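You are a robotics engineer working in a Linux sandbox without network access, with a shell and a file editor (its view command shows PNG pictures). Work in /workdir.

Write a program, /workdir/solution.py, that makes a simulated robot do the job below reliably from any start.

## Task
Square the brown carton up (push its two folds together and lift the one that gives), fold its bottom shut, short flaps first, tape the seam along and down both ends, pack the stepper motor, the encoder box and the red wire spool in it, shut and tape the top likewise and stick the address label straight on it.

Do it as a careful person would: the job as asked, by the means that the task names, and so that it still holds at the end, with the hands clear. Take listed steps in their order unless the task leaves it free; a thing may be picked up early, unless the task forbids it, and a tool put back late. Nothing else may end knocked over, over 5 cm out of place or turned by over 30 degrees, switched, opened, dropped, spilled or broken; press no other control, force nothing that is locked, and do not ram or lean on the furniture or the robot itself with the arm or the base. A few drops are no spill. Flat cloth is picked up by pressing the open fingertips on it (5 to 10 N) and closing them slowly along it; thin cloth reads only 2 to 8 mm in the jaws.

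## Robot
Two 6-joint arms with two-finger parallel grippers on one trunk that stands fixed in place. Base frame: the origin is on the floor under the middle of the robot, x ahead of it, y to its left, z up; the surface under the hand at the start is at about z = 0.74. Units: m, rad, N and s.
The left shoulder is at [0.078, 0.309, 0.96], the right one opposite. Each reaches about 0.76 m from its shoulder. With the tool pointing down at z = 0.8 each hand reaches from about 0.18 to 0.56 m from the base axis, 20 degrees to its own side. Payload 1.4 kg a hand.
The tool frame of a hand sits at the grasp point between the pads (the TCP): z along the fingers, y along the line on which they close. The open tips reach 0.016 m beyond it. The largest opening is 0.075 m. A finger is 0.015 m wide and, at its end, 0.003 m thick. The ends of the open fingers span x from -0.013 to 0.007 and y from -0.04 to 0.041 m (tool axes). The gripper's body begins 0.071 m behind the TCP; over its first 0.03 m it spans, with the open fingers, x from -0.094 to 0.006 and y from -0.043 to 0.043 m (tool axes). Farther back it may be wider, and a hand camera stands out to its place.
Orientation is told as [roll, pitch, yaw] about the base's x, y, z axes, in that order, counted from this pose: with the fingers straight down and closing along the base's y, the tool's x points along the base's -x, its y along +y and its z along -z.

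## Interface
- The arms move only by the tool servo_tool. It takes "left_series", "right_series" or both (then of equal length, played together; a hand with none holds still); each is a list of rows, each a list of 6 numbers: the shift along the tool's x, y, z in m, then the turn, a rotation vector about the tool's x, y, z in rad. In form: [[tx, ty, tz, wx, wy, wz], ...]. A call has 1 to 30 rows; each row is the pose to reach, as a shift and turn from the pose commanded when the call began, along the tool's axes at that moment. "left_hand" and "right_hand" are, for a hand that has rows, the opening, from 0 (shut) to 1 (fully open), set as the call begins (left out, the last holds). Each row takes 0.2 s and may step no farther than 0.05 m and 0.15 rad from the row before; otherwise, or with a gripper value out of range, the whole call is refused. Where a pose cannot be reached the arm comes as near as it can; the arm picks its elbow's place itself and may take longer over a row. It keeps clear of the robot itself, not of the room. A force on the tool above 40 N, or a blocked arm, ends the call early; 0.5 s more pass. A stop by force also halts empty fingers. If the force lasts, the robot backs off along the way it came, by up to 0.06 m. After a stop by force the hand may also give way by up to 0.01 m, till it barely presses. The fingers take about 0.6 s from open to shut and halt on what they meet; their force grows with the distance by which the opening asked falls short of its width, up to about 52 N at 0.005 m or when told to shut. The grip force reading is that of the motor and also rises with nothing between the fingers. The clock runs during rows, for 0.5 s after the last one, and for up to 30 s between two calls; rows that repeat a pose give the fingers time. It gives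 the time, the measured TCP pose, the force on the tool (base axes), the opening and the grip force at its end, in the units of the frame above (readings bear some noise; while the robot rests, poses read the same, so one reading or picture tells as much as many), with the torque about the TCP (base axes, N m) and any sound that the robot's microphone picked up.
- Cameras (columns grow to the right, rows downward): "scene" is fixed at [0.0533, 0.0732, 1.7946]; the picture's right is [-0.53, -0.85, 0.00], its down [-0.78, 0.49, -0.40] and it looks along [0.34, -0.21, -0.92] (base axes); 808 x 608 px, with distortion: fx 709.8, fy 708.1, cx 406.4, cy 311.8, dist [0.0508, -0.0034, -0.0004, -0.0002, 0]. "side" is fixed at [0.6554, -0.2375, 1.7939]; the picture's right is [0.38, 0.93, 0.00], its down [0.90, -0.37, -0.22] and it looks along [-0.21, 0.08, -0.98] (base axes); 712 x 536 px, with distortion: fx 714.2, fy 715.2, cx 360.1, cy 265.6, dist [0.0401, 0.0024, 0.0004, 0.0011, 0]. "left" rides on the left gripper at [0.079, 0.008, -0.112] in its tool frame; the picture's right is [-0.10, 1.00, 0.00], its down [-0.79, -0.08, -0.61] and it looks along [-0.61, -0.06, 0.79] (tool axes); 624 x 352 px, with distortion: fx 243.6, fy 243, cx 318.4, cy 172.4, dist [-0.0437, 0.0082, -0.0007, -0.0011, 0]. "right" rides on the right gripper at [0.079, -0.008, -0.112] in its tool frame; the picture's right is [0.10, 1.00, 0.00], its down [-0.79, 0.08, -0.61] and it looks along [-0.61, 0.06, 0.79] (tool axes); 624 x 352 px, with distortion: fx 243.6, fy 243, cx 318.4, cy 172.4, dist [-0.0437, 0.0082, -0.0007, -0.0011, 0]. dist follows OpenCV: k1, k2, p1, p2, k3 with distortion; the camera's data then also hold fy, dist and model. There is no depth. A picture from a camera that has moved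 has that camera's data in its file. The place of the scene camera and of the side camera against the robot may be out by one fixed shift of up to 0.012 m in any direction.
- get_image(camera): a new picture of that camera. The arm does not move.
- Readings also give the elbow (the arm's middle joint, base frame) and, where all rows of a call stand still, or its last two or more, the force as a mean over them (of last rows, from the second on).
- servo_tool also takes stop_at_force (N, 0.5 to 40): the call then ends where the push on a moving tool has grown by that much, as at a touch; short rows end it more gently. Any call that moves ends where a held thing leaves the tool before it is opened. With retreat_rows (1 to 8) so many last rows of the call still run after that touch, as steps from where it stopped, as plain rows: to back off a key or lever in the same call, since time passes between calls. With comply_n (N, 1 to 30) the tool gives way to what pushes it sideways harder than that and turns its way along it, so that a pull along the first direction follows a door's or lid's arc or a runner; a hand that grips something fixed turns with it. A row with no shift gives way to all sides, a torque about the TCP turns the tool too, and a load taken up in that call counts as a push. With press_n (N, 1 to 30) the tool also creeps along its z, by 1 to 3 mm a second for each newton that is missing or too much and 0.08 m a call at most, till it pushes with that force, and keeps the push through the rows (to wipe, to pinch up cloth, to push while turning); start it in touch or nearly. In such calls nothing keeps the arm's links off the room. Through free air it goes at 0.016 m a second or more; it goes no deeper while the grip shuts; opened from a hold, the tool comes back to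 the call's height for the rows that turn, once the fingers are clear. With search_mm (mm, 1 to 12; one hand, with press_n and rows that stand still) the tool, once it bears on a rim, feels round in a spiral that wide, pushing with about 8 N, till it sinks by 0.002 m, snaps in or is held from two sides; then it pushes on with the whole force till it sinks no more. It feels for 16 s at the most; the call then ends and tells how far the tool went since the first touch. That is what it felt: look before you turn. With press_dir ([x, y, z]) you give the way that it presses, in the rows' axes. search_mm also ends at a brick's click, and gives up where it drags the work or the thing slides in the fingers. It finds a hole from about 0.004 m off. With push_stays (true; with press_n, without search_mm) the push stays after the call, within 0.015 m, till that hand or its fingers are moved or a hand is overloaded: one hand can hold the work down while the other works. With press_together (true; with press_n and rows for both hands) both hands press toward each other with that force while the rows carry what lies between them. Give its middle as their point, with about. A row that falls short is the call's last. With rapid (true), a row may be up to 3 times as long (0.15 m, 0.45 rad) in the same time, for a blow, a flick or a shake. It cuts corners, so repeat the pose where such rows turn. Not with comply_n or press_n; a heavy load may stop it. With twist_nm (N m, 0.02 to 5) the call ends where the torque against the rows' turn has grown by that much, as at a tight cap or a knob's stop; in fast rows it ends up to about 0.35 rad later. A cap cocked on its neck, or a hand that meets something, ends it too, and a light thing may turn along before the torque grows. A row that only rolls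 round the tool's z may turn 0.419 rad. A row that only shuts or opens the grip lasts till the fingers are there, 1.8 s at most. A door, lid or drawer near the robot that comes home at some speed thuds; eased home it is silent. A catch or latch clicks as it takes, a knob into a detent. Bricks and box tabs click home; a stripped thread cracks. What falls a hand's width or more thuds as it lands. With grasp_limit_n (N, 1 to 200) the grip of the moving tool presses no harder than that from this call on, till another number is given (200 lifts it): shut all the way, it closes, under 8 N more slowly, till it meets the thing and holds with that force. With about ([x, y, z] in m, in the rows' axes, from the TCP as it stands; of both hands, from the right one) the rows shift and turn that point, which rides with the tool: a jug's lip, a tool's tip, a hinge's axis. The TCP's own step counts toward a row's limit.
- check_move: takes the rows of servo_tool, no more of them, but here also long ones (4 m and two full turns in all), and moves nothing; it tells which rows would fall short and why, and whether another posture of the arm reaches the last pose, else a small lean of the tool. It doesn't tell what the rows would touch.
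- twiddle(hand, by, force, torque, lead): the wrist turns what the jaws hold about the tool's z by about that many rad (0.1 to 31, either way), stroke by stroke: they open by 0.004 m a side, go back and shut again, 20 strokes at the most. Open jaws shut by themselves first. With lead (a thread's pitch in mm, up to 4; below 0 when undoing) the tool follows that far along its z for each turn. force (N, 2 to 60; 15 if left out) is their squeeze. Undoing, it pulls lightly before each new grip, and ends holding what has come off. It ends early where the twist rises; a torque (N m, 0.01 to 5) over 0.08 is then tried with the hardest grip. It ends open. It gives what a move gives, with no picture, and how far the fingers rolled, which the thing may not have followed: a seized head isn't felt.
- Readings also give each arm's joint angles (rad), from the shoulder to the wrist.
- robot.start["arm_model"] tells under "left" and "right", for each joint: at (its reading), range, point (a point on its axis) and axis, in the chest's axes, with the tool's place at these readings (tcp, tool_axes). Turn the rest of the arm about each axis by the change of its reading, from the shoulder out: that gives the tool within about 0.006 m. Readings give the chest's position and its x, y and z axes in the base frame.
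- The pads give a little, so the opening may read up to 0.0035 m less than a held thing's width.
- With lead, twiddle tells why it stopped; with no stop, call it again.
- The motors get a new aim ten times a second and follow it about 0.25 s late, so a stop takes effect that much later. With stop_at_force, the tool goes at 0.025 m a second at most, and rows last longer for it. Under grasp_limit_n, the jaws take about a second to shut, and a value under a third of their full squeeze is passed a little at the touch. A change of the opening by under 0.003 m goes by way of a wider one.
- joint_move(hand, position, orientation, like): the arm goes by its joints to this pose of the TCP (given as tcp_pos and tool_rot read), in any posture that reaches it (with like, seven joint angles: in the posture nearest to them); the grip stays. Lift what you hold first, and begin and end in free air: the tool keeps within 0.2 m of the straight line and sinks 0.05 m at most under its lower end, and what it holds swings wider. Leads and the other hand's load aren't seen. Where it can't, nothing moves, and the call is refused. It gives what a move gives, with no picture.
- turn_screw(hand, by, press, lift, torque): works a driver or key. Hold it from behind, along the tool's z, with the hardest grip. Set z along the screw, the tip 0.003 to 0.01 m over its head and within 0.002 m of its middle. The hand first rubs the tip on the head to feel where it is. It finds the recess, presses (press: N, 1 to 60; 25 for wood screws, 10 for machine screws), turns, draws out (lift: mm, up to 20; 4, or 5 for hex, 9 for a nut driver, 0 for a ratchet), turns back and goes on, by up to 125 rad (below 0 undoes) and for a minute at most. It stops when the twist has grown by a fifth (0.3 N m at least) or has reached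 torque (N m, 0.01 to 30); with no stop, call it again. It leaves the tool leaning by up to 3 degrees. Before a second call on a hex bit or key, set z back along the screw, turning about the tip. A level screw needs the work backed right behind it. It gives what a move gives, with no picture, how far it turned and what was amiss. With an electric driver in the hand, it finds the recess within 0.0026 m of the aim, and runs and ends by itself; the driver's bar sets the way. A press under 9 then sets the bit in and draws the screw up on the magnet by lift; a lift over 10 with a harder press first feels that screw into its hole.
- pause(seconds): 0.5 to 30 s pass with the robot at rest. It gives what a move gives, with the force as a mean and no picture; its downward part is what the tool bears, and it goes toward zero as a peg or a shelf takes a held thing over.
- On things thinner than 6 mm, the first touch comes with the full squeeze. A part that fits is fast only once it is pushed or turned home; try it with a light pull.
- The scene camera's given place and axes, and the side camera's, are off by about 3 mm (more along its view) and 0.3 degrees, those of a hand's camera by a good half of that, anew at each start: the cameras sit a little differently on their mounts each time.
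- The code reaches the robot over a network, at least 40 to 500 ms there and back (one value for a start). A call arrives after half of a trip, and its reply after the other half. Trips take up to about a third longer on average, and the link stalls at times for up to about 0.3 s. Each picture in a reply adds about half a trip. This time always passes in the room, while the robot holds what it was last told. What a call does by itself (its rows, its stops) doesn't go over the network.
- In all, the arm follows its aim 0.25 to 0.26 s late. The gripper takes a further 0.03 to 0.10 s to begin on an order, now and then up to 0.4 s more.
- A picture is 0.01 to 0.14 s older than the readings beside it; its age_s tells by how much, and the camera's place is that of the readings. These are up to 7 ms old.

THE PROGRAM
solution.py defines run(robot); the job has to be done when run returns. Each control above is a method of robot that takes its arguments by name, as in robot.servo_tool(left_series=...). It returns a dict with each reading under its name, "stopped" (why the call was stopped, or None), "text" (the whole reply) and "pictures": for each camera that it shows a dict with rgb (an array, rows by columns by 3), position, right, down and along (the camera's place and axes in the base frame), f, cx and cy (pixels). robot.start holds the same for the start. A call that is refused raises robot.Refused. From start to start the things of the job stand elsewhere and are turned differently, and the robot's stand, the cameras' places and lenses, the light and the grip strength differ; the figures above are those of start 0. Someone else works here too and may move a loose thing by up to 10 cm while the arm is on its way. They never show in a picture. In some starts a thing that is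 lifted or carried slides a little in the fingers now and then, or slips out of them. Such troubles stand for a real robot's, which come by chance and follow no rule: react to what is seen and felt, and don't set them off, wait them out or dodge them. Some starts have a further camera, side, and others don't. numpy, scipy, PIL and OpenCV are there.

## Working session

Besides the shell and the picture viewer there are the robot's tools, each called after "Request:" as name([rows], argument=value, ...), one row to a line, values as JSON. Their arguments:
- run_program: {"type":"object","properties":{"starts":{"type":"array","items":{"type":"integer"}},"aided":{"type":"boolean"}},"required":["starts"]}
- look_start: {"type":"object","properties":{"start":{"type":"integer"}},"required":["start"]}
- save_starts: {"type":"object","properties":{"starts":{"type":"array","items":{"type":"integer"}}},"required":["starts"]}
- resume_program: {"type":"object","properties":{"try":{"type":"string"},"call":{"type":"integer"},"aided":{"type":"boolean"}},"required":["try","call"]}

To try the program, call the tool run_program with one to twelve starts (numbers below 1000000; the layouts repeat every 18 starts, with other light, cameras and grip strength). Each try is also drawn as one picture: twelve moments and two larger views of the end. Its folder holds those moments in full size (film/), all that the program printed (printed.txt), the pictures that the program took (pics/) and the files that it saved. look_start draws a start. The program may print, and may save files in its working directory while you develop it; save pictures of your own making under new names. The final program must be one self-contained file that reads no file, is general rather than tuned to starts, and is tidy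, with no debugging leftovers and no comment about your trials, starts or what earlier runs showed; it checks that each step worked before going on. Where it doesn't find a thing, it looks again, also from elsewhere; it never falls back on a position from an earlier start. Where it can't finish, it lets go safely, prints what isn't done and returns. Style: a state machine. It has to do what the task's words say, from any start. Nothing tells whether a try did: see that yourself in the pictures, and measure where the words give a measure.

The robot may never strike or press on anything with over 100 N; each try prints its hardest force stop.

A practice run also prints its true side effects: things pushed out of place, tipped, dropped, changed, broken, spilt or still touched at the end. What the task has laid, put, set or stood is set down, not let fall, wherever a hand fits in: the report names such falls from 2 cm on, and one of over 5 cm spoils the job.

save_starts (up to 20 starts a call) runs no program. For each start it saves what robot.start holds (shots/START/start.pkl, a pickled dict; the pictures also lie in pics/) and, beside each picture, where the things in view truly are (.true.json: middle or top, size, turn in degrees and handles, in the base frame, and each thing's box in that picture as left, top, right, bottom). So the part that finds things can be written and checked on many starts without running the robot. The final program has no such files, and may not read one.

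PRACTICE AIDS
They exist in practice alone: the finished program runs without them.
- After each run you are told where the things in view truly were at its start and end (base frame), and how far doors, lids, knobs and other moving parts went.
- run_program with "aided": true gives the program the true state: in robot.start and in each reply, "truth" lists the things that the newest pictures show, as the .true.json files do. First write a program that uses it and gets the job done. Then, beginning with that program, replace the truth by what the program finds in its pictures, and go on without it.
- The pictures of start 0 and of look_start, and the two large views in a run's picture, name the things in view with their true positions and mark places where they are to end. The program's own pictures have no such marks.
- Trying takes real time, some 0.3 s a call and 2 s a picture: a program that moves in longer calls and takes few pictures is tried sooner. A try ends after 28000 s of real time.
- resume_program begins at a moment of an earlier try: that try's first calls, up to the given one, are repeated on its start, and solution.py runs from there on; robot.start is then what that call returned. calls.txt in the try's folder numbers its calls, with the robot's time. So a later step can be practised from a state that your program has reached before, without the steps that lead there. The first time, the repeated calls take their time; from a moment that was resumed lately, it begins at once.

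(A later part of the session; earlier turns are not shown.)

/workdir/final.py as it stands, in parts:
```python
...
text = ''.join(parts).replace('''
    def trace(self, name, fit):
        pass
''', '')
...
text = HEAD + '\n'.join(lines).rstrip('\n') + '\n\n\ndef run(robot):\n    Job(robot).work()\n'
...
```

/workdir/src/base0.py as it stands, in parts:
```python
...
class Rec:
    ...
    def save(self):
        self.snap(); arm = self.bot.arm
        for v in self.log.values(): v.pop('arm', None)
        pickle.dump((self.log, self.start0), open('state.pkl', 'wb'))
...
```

View /workdir/v/a.png

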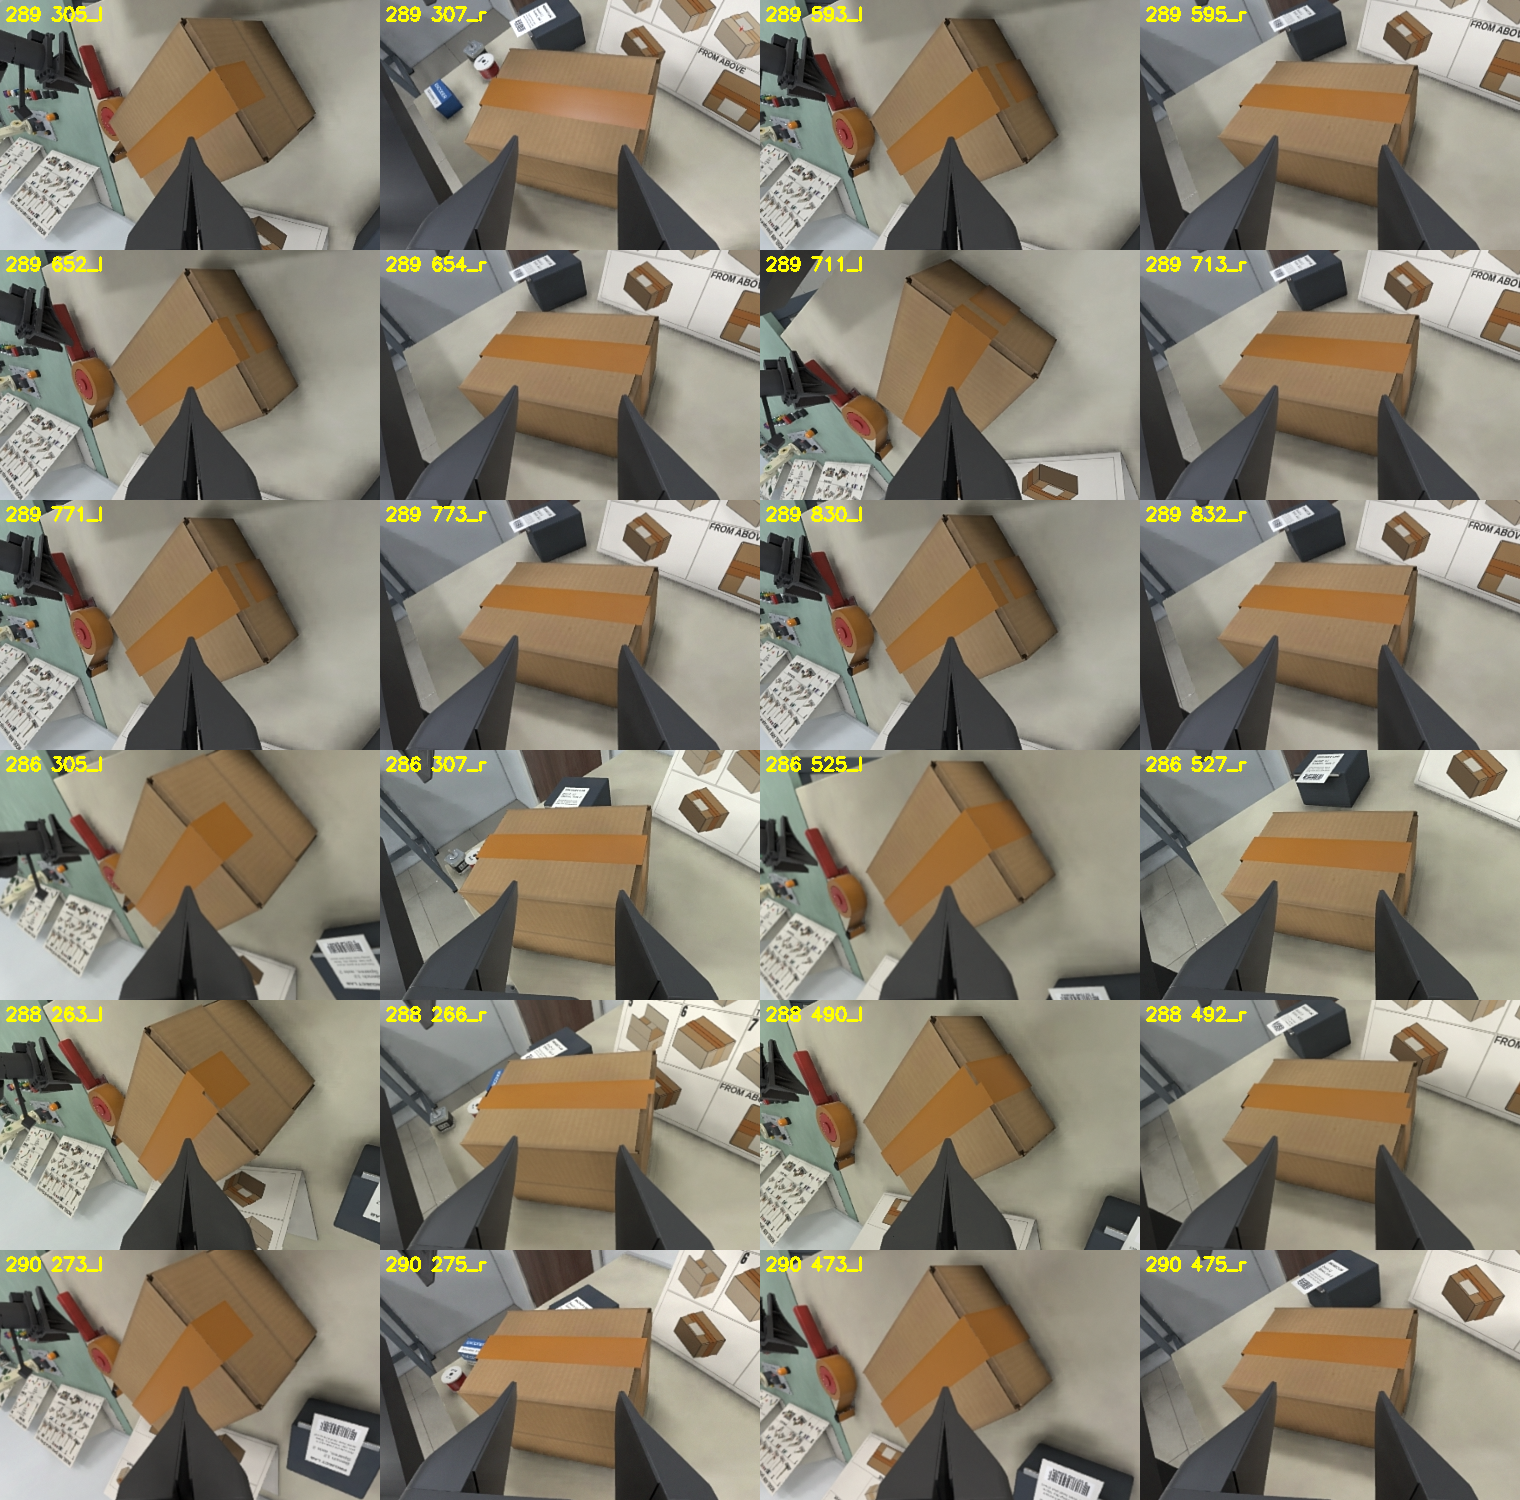

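View /workdir/runs/073_start296/film.png

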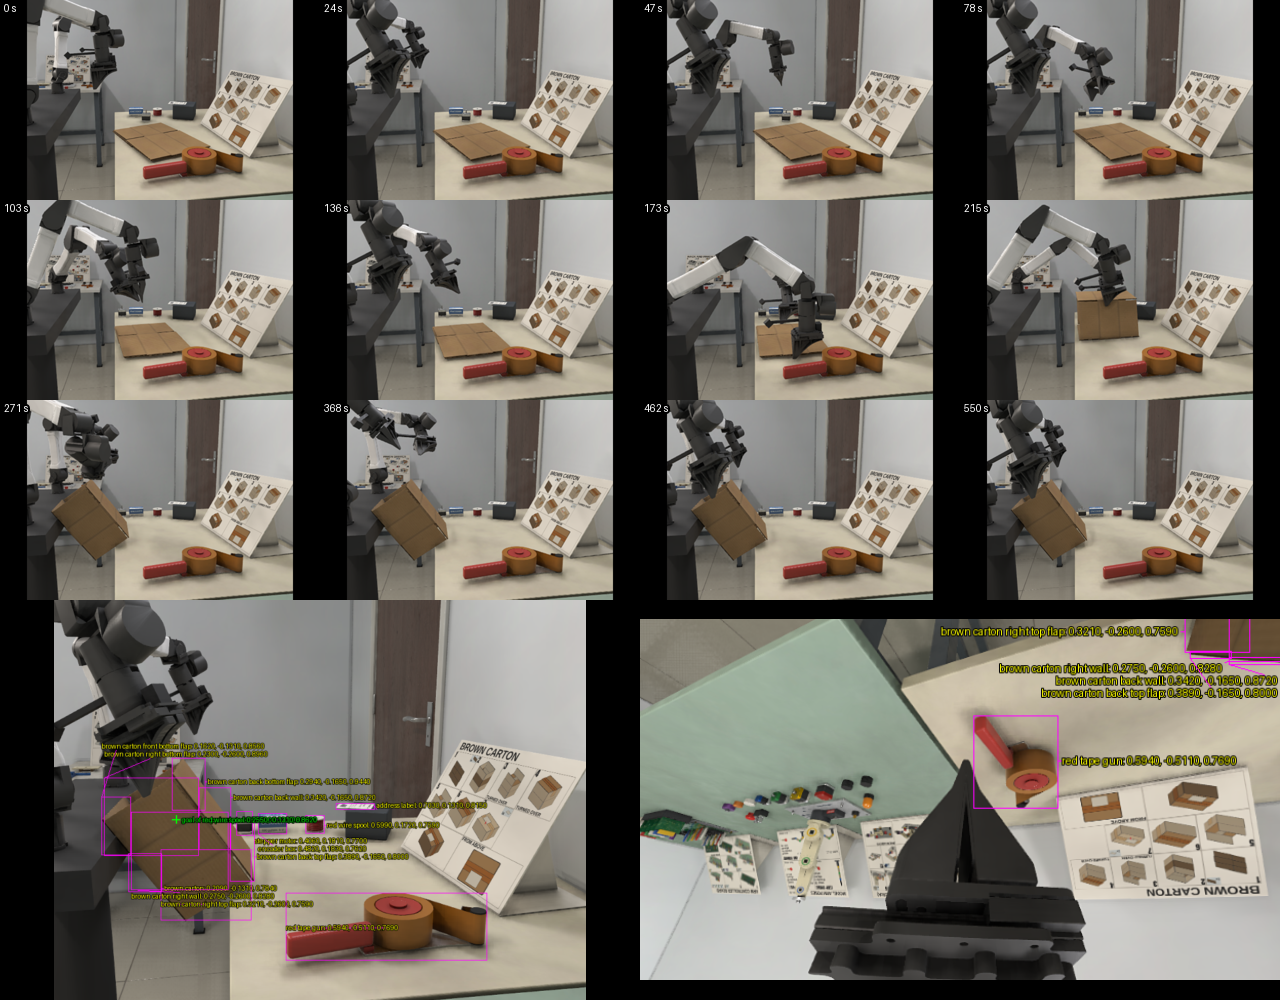

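```bash
cd /workdir; sed -n 278,362p src/job.py; sed -n 553,765p src/job.py; ls runs/073_start296/pics | head -80; cat runs/073_start296/calls.txt | cut -c1-110 | sed -n 1,140p | awk 'NR%1==0' | grep -v check_move | tail -90
```

```text
    def __init__(self, robot):
        super().__init__(robot)
        self.visits = Counter()
        self.gun_home, self.gun_lost, self.laid_whole = None, False, False
        self.packed, self.doubts, self.label_side, self.empty_pinch = {}, [], 1, None

    def work(self, state='survey'):
        while state:
            state = self.step(state)

    def step(self, state):
        """Runs one state and names the next; after trouble, that is the state from which to try again."""
        self.visits[state] += 1
        if self.visits[state] > MOST_VISITS.get(state, 8):
            self.give_up(state)
            return None
        try:
            return getattr(self, state)()
        except Trouble as why:
            print('%s: %s' % (state, why))
            self.recover()
            return AGAIN_FROM.get(state, state)

    def recover(self):
        """Draws the hands back, sets down what they still hold, and notes where a lost thing must have fallen."""
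        bot, self.examined = self.bot, None
        for attempt in range(3):
            try:
                lost = {side: held for side, held in bot.holding.items() if held.name in WIDTH and bot.opening(side) < 0.6 * WIDTH[held.name]}
                for side, (name, grasp) in lost.items():
                    self.places[name] = place_of(bot.pose(side) @ inv(grasp))
                    self.gun_lost |= name == GUN
                    del bot.holding[side]
                bot.move({s: [T, self.raised(s, shifted(T, -0.02 * T[:3, 2]), 0.05)] for s in SIDES for T in [bot.pose(s)]}, 0.12)
                self.park(*(side for side in SIDES if side not in bot.holding))
                for side, (name, _) in list(bot.holding.items()):
                    if name == GUN:
                        self.lay_gun()
                    elif name in ITEMS:
                        self.put(side, on_table(*self.places[name]), early=0.016 + 0.02 * attempt)
                self.park(*SIDES)
                return
            except Trouble as why:
                print('drawing back: %s' % why)

    def give_up(self, state):
        """Lets go of what the hands may still hold, low over a free spot of the table, and tells what is left undone."""
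        self.recover()
        for side, (name, grasp) in list(self.bot.holding.items()):
            far = np.linalg.norm(MAP - self.bot.arm[side].base[:2] - [0.35, 0], axis=-1)
            spot = MAP.reshape(-1, 2)[(far + ~self.free_cells(0.07)).argmin()]
            with suppress(Trouble):
                self.travel(side, (on_table(*spot, math.pi, -0.035) if name == LABEL else on_table(*spot, 0, 0.005)) @ grasp)
                self.let_go(side, OPEN)
        print('Not done: the step "%s", and all that follows it.' % state.replace('_', ' '))

    def survey(self):
        self.places, self.front, self.left = take_stock(self.eyes, self.overview((0, 8, -8, 4, -4)[(self.visits['survey'] - 1) % 5]))
        self.gun_home, self.right = self.places[GUN], self.places[GUN][1] - 0.12
        return 'make_room'

    def flat_spot(self):
        """Where the flat carton is opened: across the robot, next to the tape gun, and short of the feeder and the leaflet."""
        y = self.places[GUN][1] + 0.32
        beside = 1.4 * max(self.places[LABEL][1] - y - 0.32, 0)
        farthest = min(0.42, 0.66 + 0.85 * y, self.places[LEAFLET][0] - 0.17, self.places[LABEL][0] - 0.19 + beside)
        return V(max(self.front + 0.125, farthest), y, math.pi / 2)

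    def work_spot(self, yaw=90):
        return V(np.clip(0.43, self.front + 0.085, self.front + 0.21), -0.155, rad(yaw))

    def wanted_room(self):
        """How far each cell of the map lies outside the room that the work on the carton takes."""
        spot = self.work_spot()
        boxes = [box(on_table(*spot), 0.14, 0.13, 1)]
        if FLAT in self.places:
            start, goal = self.places[FLAT], self.flat_spot()
            goal[2] = start[2] + wrap(goal[2] - start[2])
            boxes += [box(on_table(*place), 0.195, TUBE + 0.005, 1) for place in np.linspace(start, goal, 7)]
            boxes.append(box(on_table(*goal) @ frame([0.25, 0, 0]), 0.06, 0.08, 1))
        return distances(np.dstack([MAP, np.full(MAP.shape[:2], TABLE)]), boxes)

    def spare_room(self, name):
        return self.wanted_room().flat[np.linalg.norm(MAP - self.places[name][:2], axis=-1).argmin()]

    def align(self):
        """Slides the flat carton to its spot under two fingertips."""
        bot = self.bot
        self.sight(FLAT, SIDES, (0.3, 0.33))
        start = self.places[FLAT]
        step = self.flat_spot() - start
        step[2] = wrap(step[2])
        if (abs(step) < [0.03, 0.018, rad(6)]).all():
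            return 'raise_fold'
        if min(map(self.spare_room, ITEMS)) < 0.025:
            return 'make_room'
        step /= max(1, abs(step[2]) / rad(50))
        ways = {}
        for side in SIDES:
            spots = [V(*(start + t * step)[:2], TABLE + 0.009) + OUT[side] * 0.1 * level(math.pi / 2 + (t - 0.5) * step[2]) for t in np.linspace(0, 1, 5)]
            Rs = orientations(range(-120, 121, 15), (20, 30, 40, 50), (0,))
            Rs = Rs[Rs[:, 1, 2] * OUT[side] < -0.1]
            marks = np.min([self.limb(side, 0).rate(tip_at(p, Rs), self.obstacles(None, [FLAT]))[1] for p in spots], 0)
            ways[side] = [tip_at(p, Rs[np.argmax(marks - 0.1 * Rs[:, 1, 2] * OUT[side] - 0.3 * Rs[:, 2, 2])]) for p in spots]
            self.note(side, describe(ways[side][0]), marks.max())
        self.both_to({s: shifted(ways[s][0], 0, 0, 0.03) for s in SIDES}, dict.fromkeys(SIDES, 0.0))
        bot.move({s: bot.arm[s].loaded(ways[s][0], -6 * EZ) for s in SIDES}, 0.08)
        ends = {s: (bot.pose(s) + ways[s][-1] - ways[s][0])[:3, 3] for s in SIDES}
        self.note('pressed')
        bot.move({s: [bot.arm[s].loaded(T, -6 * EZ) for T in ways[s][1:]] for s in SIDES}, 0.07)
        for _ in range(3):
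            lack = {s: (ends[s] - bot.pose(s)[:3, 3]) * [1, 1, 0] for s in SIDES}
            self.note('dragged', *lack.values())
            if max(map(norm, lack.values())) > 0.006:
                bot.move({s: shifted(bot.aim(s), lack[s].clip(-0.02, 0.02)) for s in SIDES}, 0.07)
        bot.move({s: [bot.pose(s), shifted(bot.pose(s), 0, 0, 0.05)] for s in SIDES}, 0.12)
        self.places[FLAT] = start + step
        return 'align'

    def both_to(self, goals, openings):
        """Both hands to their poses, first the one whose goal is freer of the other arm."""
        def room(side):
            q = self.bot.arm[side].solve(goals[side])[0]
            return self.limb(side).clearance(q[None], self.obstacles(side)[-1:]).min()
        order = sorted(SIDES, key=room, reverse=True)
        if room(order[0]) < 0.02:
            self.park(order[1])
        for side in order:
            self.travel(side, goals[side], openings[side])

    def backstop(self, F, reach, tilt):
        """The left fingertips, lying this far to the left of F and pointing at it."""
        tip = apply(F, [reach + .003 * math.cos(tilt), 0, .003 * math.sin(tilt)])
        return self.best('left', tip, [tilted(heading(-F[:3, 0]) + rad(turn), tilt, rad(roll)) for turn in (0, 12, 24, 36) for roll in (-90, 90)])

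    def touch_table(self, poses):
        """Lowers the hands until their tips rest on the table; gives the poses at the heights felt."""
        bot = self.bot
        bot.settle({s: shifted(T, 0, 0, 0.025) for s, T in poses.items()})
        bot.move({s: shifted(bot.aim(s), 0, 0, -0.036) for s in poses}, 0.03, rest=1)
        rise = {s: tip_of(bot.pose(s))[2] - tip_of(T)[2] for s, T in poses.items()}
        if max(rise.values()) > 0.011:
            raise Trouble('a hand has come down on something')
        return {s: shifted(T, 0, 0, rise[s]) for s, T in poses.items()}

    def raise_fold(self):
        """Pushes the two folds together and lifts the right one, till the carton stands open."""
        bot, F = self.bot, on_table(*self.places[FLAT])
        along, half, attempt = F[:3, 0], LONG + SHORT, self.visits['raise_fold'] - 1
        # The carton gives most easily when the left fingertip's edge meets the crease itself.
        *tilts, weight = ((35, 0, 5), (42, 0, 5), (28, -4, 8), (42, 0, 9), (33, -9, 5), (48, 0, 6), (35, 0, 9))[attempt % 7]
        poses = {'left': self.backstop(F, half + 0.014, rad(tilts[0])),
                 'right': self.best('right', apply(F, [-half - 0.017, 0, 0]), [tilted(heading(along), rad(tilts[1]), rad(r)) for r in (90, -90)])}
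        self.both_to({s: shifted(poses[s], 0, 0, 0.025) for s in SIDES}, dict.fromkeys(SIDES, 0.0))
        poses = self.touch_table(poses)
        self.note('down')
        poses['right'] = shifted(poses['right'], 0, 0, 0.002)
        bot.move({'right': poses['right']}, 0.06)
        bot.settle({'right': poses['right']})
        bot.move({'right': shifted(bot.aim('right'), 0.052 * along)}, 0.05, rest=1)
        self.note('touch', *[tip_of(bot.pose(s)) - tip_of(poses[s]) for s in SIDES])
        poses = {s: shifted(T, along * ((tip_of(bot.pose(s)) - tip_of(T)) @ along)) for s, T in poses.items()}

        def push(angle, force, lift=1.0):
            a, sink = rad(angle), np.interp(angle, (20, 90), (0, 0.025))
            fold = shifted(poses['right'], 2 * SHORT * (1 - math.cos(a)) * along + (2 * SHORT - sink) * math.sin(a) * EZ)
            return {'left': bot.arm['left'].loaded(poses['left'], -force * along - weight * EZ), 'right': bot.arm['right'].loaded(fold, force * along + lift * EZ)}

        def span():
            return norm(tip_of(bot.pose('left')) - tip_of(bot.pose('right')))
        self.both([push(0, 4, 0), push(0, 10, 0)], 0.05)
        flat = span()
        self.note('push', flat)
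        if abs(flat - 2 * half) > 0.02:
            raise Trouble('the fingertips have missed the folds')
        for args in ((10, 10), (12, 15), (14, 20), (14, 26), (25, 14), (40, 10)):
            bot.move(push(*args), 0.06)
            self.note('push', *args, span())
        opened = span() < flat - 0.012
        self.both([push(a, f) for a, f in (((55, 4), (70, 3), (90, 2), (80, 0)) if opened else ((20, 6), (3, 3), (3, 0)))], 0.08)
        self.note('raised')
        self.both([{'left': poses['left'], 'right': push(45 * opened, 0)['right']},
                   {'left': shifted(poses['left'], 0.02 * along + 0.05 * EZ), 'right': shifted(push(30 * opened, 0)['right'], 0.05 * EZ - 0.015 * along)}], 0.1)
        self.note('free')
        if not opened:
            return 'align'
        self.carton = Carton(LYING, False, np.r_[apply(F, [SHORT + 0.008, 0, 0])[:2], heading(along), np.zeros(5)]).leaning(rad(-64))
        del self.places[FLAT]
        return 'square_up'

    def both(self, steps, speed, **options):
        self.bot.move({side: [step[side] for step in steps] for side in steps[0]}, speed, **options)

    def square_up(self):
        """Folds the walls on past square, so that they spring back to square."""
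        bot = self.bot
        self.examine([self.carton.leaning(rad(shear)) for shear in (-82, -64, -42, -10)], folds=0.02)
        angle = 90 + deg(self.carton.numbers[3])
        if angle > 78 - 6 * self.visits['square_up']:
            return 'stand_up'
        F = on_table(*self.carton.leaning(0).numbers[:3])
        if angle < 13:
            self.places[FLAT], self.carton = self.carton.leaning(-math.pi / 2).numbers[:3], None
            return 'align'
        along, stop, lean, fork = F[:3, 0], self.backstop(F, LONG + 0.012, rad(54)), rad(23), 0.064

        def corner(degrees, tilt, right=0.0, up=0.0):
            """The open right hand astride the upper right edge: one finger pushes that on, the other bears on the upper wall."""
            a = rad(degrees)
            edge = V(-LONG - BOARD - 2 * SHORT * math.cos(a) - right, 0, 2 * BOARD + 2 * SHORT * math.sin(a) + up)
            outer = edge + fork * math.sin(lean) * V(1 / math.tan(max(a, math.pi / 2 - lean)), 0, -1)
            R = Rz(heading(along) - math.pi / 2) @ Rx(lean) @ tilted(0, rad(tilt))
            return tip_at(apply(F, outer + fork / 2 * V(math.cos(lean), 0, math.sin(lean))), R)

        def press(degrees, push, down, right=0.0):
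            return bot.arm['right'].loaded(corner(degrees, tilt, right), push * along - down * EZ)
        tilt = max((15, 25, 35), key=lambda t: min(self.limb('right').rate([corner(a, t) for a in (angle, 90, 115)], TRUNK)[1].min(), 0.9))
        self.both_to({'left': shifted(stop, 0, 0, 0.025), 'right': corner(angle, tilt, 0.02, 0.05)}, {'left': 0.0, 'right': fork})
        stop = self.touch_table({'left': stop})['left']
        bot.move({'right': [corner(angle, tilt, 0.016, 0.004), corner(angle, tilt)]}, 0.1)
        F = shifted(F, 0.01 * along)
        bot.move({'right': [press(a, 2, np.interp(a, (45, 90), (0, 4))) for a in np.linspace(angle, 92, 7)]}, 0.08, rest=1)
        self.note('bear', (bot.pose('right') - corner(92, tilt))[:3, 3])
        if bot.pose('right')[2, 3] < corner(92, tilt)[2, 3] - 0.007:
            raise Trouble('the carton has slipped from under the hand')
        bot.move({'left': stop})
        bot.move({'right': [press(100, 2, 6), press(107, 1, 10)]}, 0.08, rest=1)
        self.note('bear', (bot.pose('right') - corner(107, tilt))[:3, 3])
        bot.move({'left': [shifted(stop, 0.03 * along + 0.015 * EZ), shifted(stop, 0.08 * along + 0.08 * EZ)]}, 0.15)
        self.travel('left', tip_at(tip_of(stop) + 0.13 * along + 0.17 * EZ, tilted(rad(-40), rad(45))))
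        # From here on it is enough to press down: the lower wall slides away to the right.
        bot.move({'right': [press(118, 0, 10, 0.02), press(137, 0, 10, 0.065)]}, 0.06, rest=2)
        self.note('bear', (bot.pose('right') - corner(135, tilt, 0.06))[:3, 3])
        bot.move({'right': [press(130, 0, 3, 0.055), press(115, 0, 3, 0.03), press(100, 0, 2, 0.005), corner(88, tilt), corner(86, tilt, 0.015, 0.06)]}, 0.08)
        self.note('free')
        self.carton = self.carton.changed(place=[*F[:2, 3], heading(along)], shear=0)
        return 'square_up'

    def end_grasp(self, side, path, offset, spins):
        """The poses in which a hand's closed tips best bear on its end of the carton along the path, and their mark."""
        out, askew = OUT[side] * EX, Rz(heading(path[4][:3, 0]))
        slants = [(rad(slant), V(0, math.cos(a), math.sin(a))) for slant in range(15, 46 if spins.any() else 66, 10) for a in np.radians(range(0, 360, 15))]
        Rs = np.array([axes_zy(d * math.sin(s) - out * math.cos(s), np.cross(out, d)) @ Rz(rad(roll)) for s, d in slants for roll in range(0, 360, 20)])
        ways = np.array([tip_at(apply(T, (LONG + BOARD + 0.004) * out + offset), askew @ Rs @ Rz(-OUT[side] * spin)) for T, spin in zip(path, spins)])
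        limb, boxes = self.limb(side, 0), self.obstacles(None, [CARTON])
        q, mark = limb.rate(ways[0], boxes + self.carton.boxes())
        for poses in [shifted(ways[k], 0.035 * path[k][:3, :3] @ out) for k in (0, -1)] + list(ways[1:]):
            ok = mark > -0.3
            mark[ok] = np.minimum(mark[ok], limb.rate(poses[ok], boxes, False)[1])
        best = np.argmax(np.minimum(mark, 0.7) - Rs[:, :, 2] @ out - 0.02 * ((q - self.bot.angles(side)) ** 2).sum(1))
        return ways[:, best], mark[best]

    def carry(self, stance, place):
        """Takes the carton by its ends between both hands and brings it to this stance and place; tells if they had room for that.

        To tip it over, they take it on the side that is to rise, so that its weight turns it, and they spin along.
        As long as no flap holds it square, they bear somewhat askew, so that their squeeze squares it."""
        bot, start, shear, shares = self.bot, self.carton, self.carton.numbers[3], np.r_[np.linspace(0, 1, 9), 1]
        steps = [start._replace(stance=start.stance + t * (stance - start.stance)).changed(place=start.numbers[:3] + t * (place - start.numbers[:3]), shear=0)
                 for t in shares]
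        tipped = stance != start.stance
        offset = tipped * (V(0, -0.032, 0.008) if start.stance == UPENDED else V(0, 0.002 * math.sin(start.stance), 0.03))
        askew = start.slack() * (0.008 - (0.02 if shear < 0 else 0.045) * shear)
        path = [shifted(step.pose(), 0, 0, 0.027 * (tipped and 0 < k < 9)) for k, step in enumerate(steps)]
        ways, marks = zip(*(self.end_grasp(side, path, offset + OUT[side] * askew * EY, (stance - start.stance) * shares) for side in SIDES))
        self.note('carry', *['%s %.2f' % (describe(w[0]), m) for w, m in zip(ways, marks)])
        if min(marks) < -0.1:
            return False

        def hold(k, off, force=0.0, shift=0.0):
            line = unit(tip_of(ways[0][k]) - tip_of(ways[1][k]))
            return {s: bot.arm[s].loaded(shifted(way[k], off * OUT[s] * path[k][:3, 0] + shift), force * (0.1 * tipped * EZ - OUT[s] * line))
                    for s, way in zip(SIDES, ways)}
        clear = 0.028 + 0.04 * abs(shear)
        self.both_to(hold(0, clear), dict.fromkeys(SIDES, 0.0))
        bot.settle(hold(0, clear))
        self.both([hold(0, 0), hold(0, -0.003, 5)], 0.04)
        self.note('squeezed')
        self.both([hold(k, -0.003, 5) for k in range(1, 9)], 0.12)
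        lack = np.mean([(way[8] - bot.pose(s))[:3, 3] for s, way in zip(SIDES, ways)], 0)
        self.note('carried', lack)
        shift = lack.clip(-0.015, 0.015) - 0.005 * tipped * EZ
        self.both([hold(-1, -0.003, 5, shift), hold(-1, 0, 0, shift), hold(-1, 0.03, 0, shift)], 0.05)
        self.carton = steps[-1]
        self.note('released')
        return True

    def bring(self, yaw):
        """Slides the standing carton to the work spot and squares it, unless it stands so; tells whether it had to."""
        spot = self.work_spot(yaw)
        leeway = V(0.016, 0.025, rad(4), rad(7 if self.carton.slack() else 90)) * (1 + 0.4 * self.visits['bring'])
        astray = (abs(self.carton.numbers[:4] - [*spot, rad(2)]) > leeway).any()
        self.visits['bring'] = astray * (self.visits['bring'] + 1)
        if astray and not self.carry(STANDING, spot):
            raise Trouble('the hands have no room to take the carton')
        return astray

    def stand_up(self):
000_left.json
000_left.png
000_right.json
000_right.png
000_scene.json
000_scene.png
000_side.json
000_side.png
004_right.json
004_right.png
006_right.json
006_right.png
009_right.json
009_right.png
012_right.json
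012_right.png
015_scene.json
015_scene.png
016_side.json
016_side.png
018_left.json
018_left.png
021_left.json
021_left.png
023_left.json
023_left.png
026_left.json
026_left.png
029_left.json
029_left.png
031_left.json
031_left.png
050_left.json
050_left.png
053_right.json
053_right.png
065_left.json
065_left.png
067_right.json
067_right.png
085_left.json
085_left.png
087_right.json
087_right.png
099_left.json
099_left.png
101_right.json
101_right.png
123_left.json
123_left.png
125_right.json
125_right.png
141_left.json
141_left.png
144_right.json
144_right.png
153_left.json
153_left.png
156_right.json
156_right.png
158_left.json
158_left.png
160_right.json
160_right.png
163_left.json
163_left.png
165_right.json
165_right.png
171_left.json
171_left.png
173_right.json
173_right.png
176_left.json
176_left.png
178_right.json
178_right.png
180_left.json
180_left.png
182_right.json
182_right.png
51 103.1 s servo_tool
52 103.4 s get_image
53 108.7 s servo_tool
54 112.0 s servo_tool
55 113.2 s servo_tool
56 115.4 s servo_tool
57 117.1 s servo_tool
58 118.1 s servo_tool
59 120.3 s servo_tool
60 122.5 s servo_tool
61 124.1 s servo_tool
62 128.1 s servo_tool
63 131.0 s servo_tool
64 136.5 s servo_tool
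65 136.7 s get_image
66 139.4 s servo_tool
67 139.7 s get_image
68 142.8 s servo_tool
69 145.3 s servo_tool
70 147.2 s servo_tool
71 148.8 s servo_tool
72 149.9 s servo_tool
73 150.9 s servo_tool
74 151.9 s servo_tool
75 153.7 s servo_tool
76 156.1 s servo_tool
77 156.4 s get_image
78 158.6 s servo_tool
79 158.9 s get_image
80 164.5 s servo_tool
81 167.9 s servo_tool
82 168.9 s servo_tool
83 171.1 s servo_tool
84 172.2 s servo_tool
85 173.2 s servo_tool
86 175.4 s servo_tool
87 177.6 s servo_tool
88 179.0 s servo_tool
89 180.4 s servo_tool
90 181.5 s servo_tool
91 182.7 s servo_tool
92 184.5 s servo_tool
93 186.0 s servo_tool
94 189.6 s servo_tool
95 192.8 s servo_tool
96 194.7 s servo_tool
97 195.0 s get_image
98 197.2 s servo_tool
99 197.5 s get_image
100 200.2 s servo_tool
101 202.1 s servo_tool
102 203.1 s servo_tool
103 205.3 s servo_tool
104 206.8 s servo_tool
105 210.7 s servo_tool
106 211.6 s servo_tool
107 213.4 s servo_tool
108 215.2 s servo_tool
109 218.0 s servo_tool
110 220.2 s servo_tool
111 223.6 s servo_tool
112 226.0 s servo_tool
113 226.3 s get_image
114 228.6 s servo_tool
115 228.9 s get_image
116 234.1 s servo_tool
117 237.5 s servo_tool
118 238.5 s servo_tool
119 241.2 s servo_tool
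120 245.4 s servo_tool
121 247.9 s servo_tool
122 251.3 s servo_tool
123 251.5 s get_image
124 254.8 s servo_tool
125 255.1 s get_image
126 262.1 s servo_tool
127 262.4 s get_image
128 263.8 s servo_tool
129 264.0 s get_image
130 270.8 s servo_tool
131 271.1 s get_image
132 274.5 s servo_tool
133 274.8 s get_image
134 280.6 s servo_tool
135 284.2 s servo_tool
136 286.6 s servo_tool
137 290.1 s servo_tool
138 290.4 s get_image
139 294.0 s servo_tool
140 294.3 s get_image
```

```bash
cd /workdir; cat > /tmp/m.py <<'E'
import sys
from PIL import Image, ImageDraw
out, cols, *fs = sys.argv[1:]
cols=int(cols)
ims=[Image.open(f).convert('RGB') for f in fs]
ims=[im.resize((624,int(624*im.height/im.width))) for im in ims]
H=max(im.height for im in ims)
rows=(len(ims)+cols-1)//cols
M=Image.new('RGB',(624*cols,H*rows))
for i,(im,f) in enumerate(zip(ims,fs)):
    ImageDraw.Draw(im).text((4,4),f[-24:],fill=(255,255,0))
    M.paste(im,(624*(i%cols),H*(i//cols)))
M.save(out)
E
P=runs/073_start296/pics; python3 /tmp/m.py v/a.png 2 $P/141_left.png $P/144_right.png $P/153_left.png $P/156_right.png
P=runs/073_start289/pics; ls $P | grep png | awk -F_ '$1>530 && $1<670' | tr '\n' ' '; python3 /tmp/m.py v/b.png 2 $P/593_left.png $P/830_left.png $P/305_left.png runs/073_start290/pics/473_left.png; cat runs/073_start289/printed.txt; sed -n 183,195p src/job.py; sed -n 932,1042p src/job.py; sed -n 1098,1112p src/job.py
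```

```text
533_left.png 535_right.png 537_right.png 546_left.png 593_left.png 595_right.png 597_right.png 606_left.png 652_left.png 654_right.png 656_right.png 665_left.png fold_far: the near flap is not held flat
pack: the stepper motor is no longer where it was seen
pack: the red wire spool could not be set down
Not done: the tape may still have a gap.
    def seam_taped(self):
        """Whether tape is to be seen on both sides of the seam, all along it; what glints in one view may show in another."""
        lid = self.carton.lid()
        for bearing in (None, 0, -120):
            if bearing is not None:
                self.views.append(self.look('left', lid[:3, 3], (.27, .31), 30, rad(bearing)))
            seen, warm, _ = self.top_colours(lid, np.linspace(-0.098, 0.098, 20), (-0.008, 0.008))
            self.note('seam', seen.any(0).sum(), np.sort(100 * (seen * warm).max(0), None).astype(int)[::4].tolist())
            if (seen.any(0) & ~(seen & (warm > TAPE_WARMTH)).any(0)).sum() < 3:
                return True
        return False

    def fallen_in(self):
    def at_gun(self, poses):
        """The number of the first of these poses that the right hand can come down to."""
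        marks = np.min([self.limb('right', OPEN).rate(shifted(np.array(poses), 0, 0, z), TRUNK)[1] for z in (0, 0.06)], 0)
        self.note('gun ()', marks.max(), np.argmax(np.minimum(marks, 0.3) - 0.004 * np.arange(len(marks))))
        return np.argmax(np.minimum(marks, 0.3) - 0.004 * np.arange(len(marks)))

    def sight_gun(self):
        """Where someone else has moved the tape gun, that is its place from now on."""
        before, was_lost, self.gun_lost = self.places[GUN], self.gun_lost, True
        if self.sight(GUN, ['right'], (0.27, 0.3)) > 0.04 and not was_lost:
            self.gun_home = self.gun_home + self.places[GUN] - before
        self.gun_lost, self.rests = False, {}

    def take_gun(self):
        """The hand comes at the handle as nearly square as it can reach; the gun turns to suit it as the jaws shut."""
        self.laid_whole = False
        self.sight_gun()
        T = on_table(*self.places[GUN]) @ GUN_GRASP
        poses = [frame(T[:3, 3], Rz(rad(turn)) @ T[:3, :3]) for turn in sorted(range(-24, 27, 2), key=abs)]
        self.take('right', GUN, poses[self.at_gun(poses)], GUN_GRASP)
        return 'tape'

    def tape(self):
        """Rolls tape up the right end, along the seam and down the left end, and cuts it; the left hand holds the carton."""
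        bot, grasp = self.bot, self.bot.holding['right'].grasp
        end, low = LONG + RIDE, -0.048
        # What the touches show of the roller's reading, and what the aim has to add for the friction in the arm.
        zero, trim = np.zeros(3), np.zeros(3)

        def aim(x, z, lean, fx=0, fz=0):
            T = gun_at(S, V(x, 0, z) + zero + trim, lean) @ grasp
            return bot.arm['right'].loaded(T, np.array([GUN_WEIGHT * EZ, S[:3, :3] @ V(fx, 0, fz)]), apply(inv(grasp), [GUN_CENTRE, ROLLER]))

        def roll(free, *points, speed=0.05, rest=0):
            """Through these points; along the free axes the roller is then steered back to its way."""
            bot.move({'right': [aim(*point) for point in points]}, speed, rest=rest)
            place = apply(inv(S) @ bot.pose('right') @ inv(grasp), ROLLER) - zero
            trim[:] = np.clip(trim + 0.5 * (V(points[-1][0], 0, points[-1][1]) - place), -0.025, 0.025) * [axis in free for axis in 'xyz']
            self.roller_note(S, place, points[-1])
            return place
        self.examine([self.carton], ['left'])
        S = self.carton.rim()
        self.travel('right', aim(-end - 0.05, low + 0.01, 86), speed=0.16)
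        roll('yz', (-end - 0.03, low, 86), speed=0.08)
        self.travel('left', self.on_lid(.01, 0, .08, turn=0), OPEN)
        bot.move({'left': [self.on_lid(.01, 0, .035, turn=0), self.on_lid(.01, 0, .012, 8, turn=0)]}, 0.1)
        bot.move({'left': self.on_lid(.01, 0, .008, 14, turn=0)}, 0.1, grips={'left': 0.045}, rest=1)
        self.note('held')
        if abs(apply(inv(S), tip_of(bot.pose('left')))[2]) > 0.02:
            raise Trouble('the flaps do not lie flat')
        bot.listen()
        zero[0] = roll('yz', (-end + 0.005, low, 86), (-end + 0.005, low, 86, 5), rest=2)[0] + end
        roll('yz', (-end, -0.03, 86, 5))
        first = bot.listen().replace('snap', '')
        roll('yz', (-end, -0.012, 86, 5))
        # Pressed against the edge, the roller would leap far over it and break the tape; so it steps over it.
        roll('xy', (-end, -0.003, 86, 5), (-end, 0, 86), (-end, RIDE + 0.012, 86))
        first += bot.listen()
        roll('xy', (-0.103, RIDE + 0.012, 85))
        roll('xy', (-0.103, RIDE, 84), (-0.103, RIDE, 84, 0, -7), rest=1)
        zero[2] = roll('xy', (-0.07, RIDE, 80, 0, -10))[2] - RIDE
        hold = self.beside_seam(S, grasp)
        bot.move({'left': [self.on_lid(.01, 0, .01, turn=0), self.on_lid(.05, -.02, .03, turn=0)]}, 0.15)
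        bot.swing({'left': [bot.arm['left'].solve(shifted(hold, 0, 0, 0.02))[0]]}, grips={'left': 0.0})
        bot.move({'left': [hold, bot.arm['left'].loaded(hold, -16 * EZ)]}, 0.1)
        self.note('beside')
        for x, lean in ((-0.02, 75), (0.02, 66), (0.06, 55), (0.09, 46)):
            roll('xy', (x, RIDE, lean, 0, -9))
        roll('xy', (0.1, RIDE, 42, 0, -4))
        for step in range(8):
            z = roll('xy', (0.108 + 0.004 * step, RIDE - 0.002 * step, 36, 0, -2.5), speed=0.04)[2]
            if z < 0:
                break
        trim[0] = 0
        along = bot.listen()
        for z in (min(z, -0.012), -0.03):
            roll('yz', (end, z, 28, -6), speed=0.04)
        last = bot.listen()
        for z in (-0.04, low):
            roll('yz', (end, z, 28, -6), speed=0.04)
        last += bot.listen().replace('snap', '')
        for lean in (42, 52, 62, 72, 82):
            roll('yz', (end, low + 0.003, lean, -3), speed=0.08)
            if 'snap' in bot.listen():
                break
        # The tape rips as it comes off the roll, every few centimetres, and snaps where it parts.
        self.laid_whole = 'rip' in first and along.count('rip') > 4 and 'rip' in last and 'snap' not in first + along + last
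        self.note('taped', [(part.count('rip'), part.count('snap')) for part in (first, along, last)], lean)
        roll('', (0.17, -0.045, 50), (0.17, 0.08, 60), (-0.1, 0.08, 80), (-0.2, 0.06, 80), speed=0.15)
        bot.move({'left': [hold, shifted(hold, 0, 0, 0.04)]})
        return 'return_gun'

    def beside_seam(self, S, grasp):
        """A pose of the left fingertips on the far flap that leaves the gun and its arm their way."""
        way = [gun_at(S, V(x, 0, z), lean) @ grasp for x, z, lean in (
            (-.06, RIDE, 80), (.02, RIDE, 66), (.1, RIDE, 44), (.125, 0, 40), (.125, -.055, 40), (.135, -.05, 70))]
        postures = self.bot.arm['right'].solve(np.array(way))[0]
        boxes = [self.limb('right').body(q) for q in postures] + self.obstacles(None, [CARTON]) + self.carton.changed(folds=math.pi / 2).boxes()
        Rs = orientations(range(-150, -40, 10), range(40, 76, 7), range(-120, 121, 15))
        limb, poses = self.limb('left', 0), np.concatenate([tip_at(apply(S, [x, -.059, .0045]), Rs) for x in (.06, .085)])
        q, mark = limb.rate(poses, boxes)
        # The robot keeps its arms well apart by itself, and would cut the stroke short for that.
        apart = limb.clearance(q, [Limb(self.bot.arm['right']).body(posture) for posture in postures]).min(1)
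        best = np.argmax(np.minimum(mark, 0.6) + 20 * np.minimum(apart, 0.095) - 0.02 * ((q - self.bot.angles('left')) ** 2).sum(1))
        self.note('beside', describe(poses[best]), mark[best], apart[best], self.bot.arm['right'].solve(np.array(way))[1].min())
        return poses[best]

    def return_gun(self):
        self.lay_gun()
        return 'check_seam'

    def check_seam(self):
        self.examine([self.carton.changed(folds=np.radians(folds)) for folds in (90, AJAR, (90, 90, 90, 52))])
        if not (self.laid_whole and self.seam_taped()):
            if self.visits['tape'] < 5 or min(self.carton.numbers[5::2]) < rad(78):
                return 'turn'
            print('Not done: the tape may still have a gap.')
        self.carton = self.carton.changed(folds=math.pi / 2)
        self.visits.clear()
        if self.carton.sealed:
            return 'take_label'
        self.carton = Carton(UPENDED, True, np.r_[self.carton.numbers[:3], np.zeros(5)])
        return 'stand_up'

    def lay_gun(self):
        """If the gun has slid in the fingers, it meets the table early and is let go there."""
```

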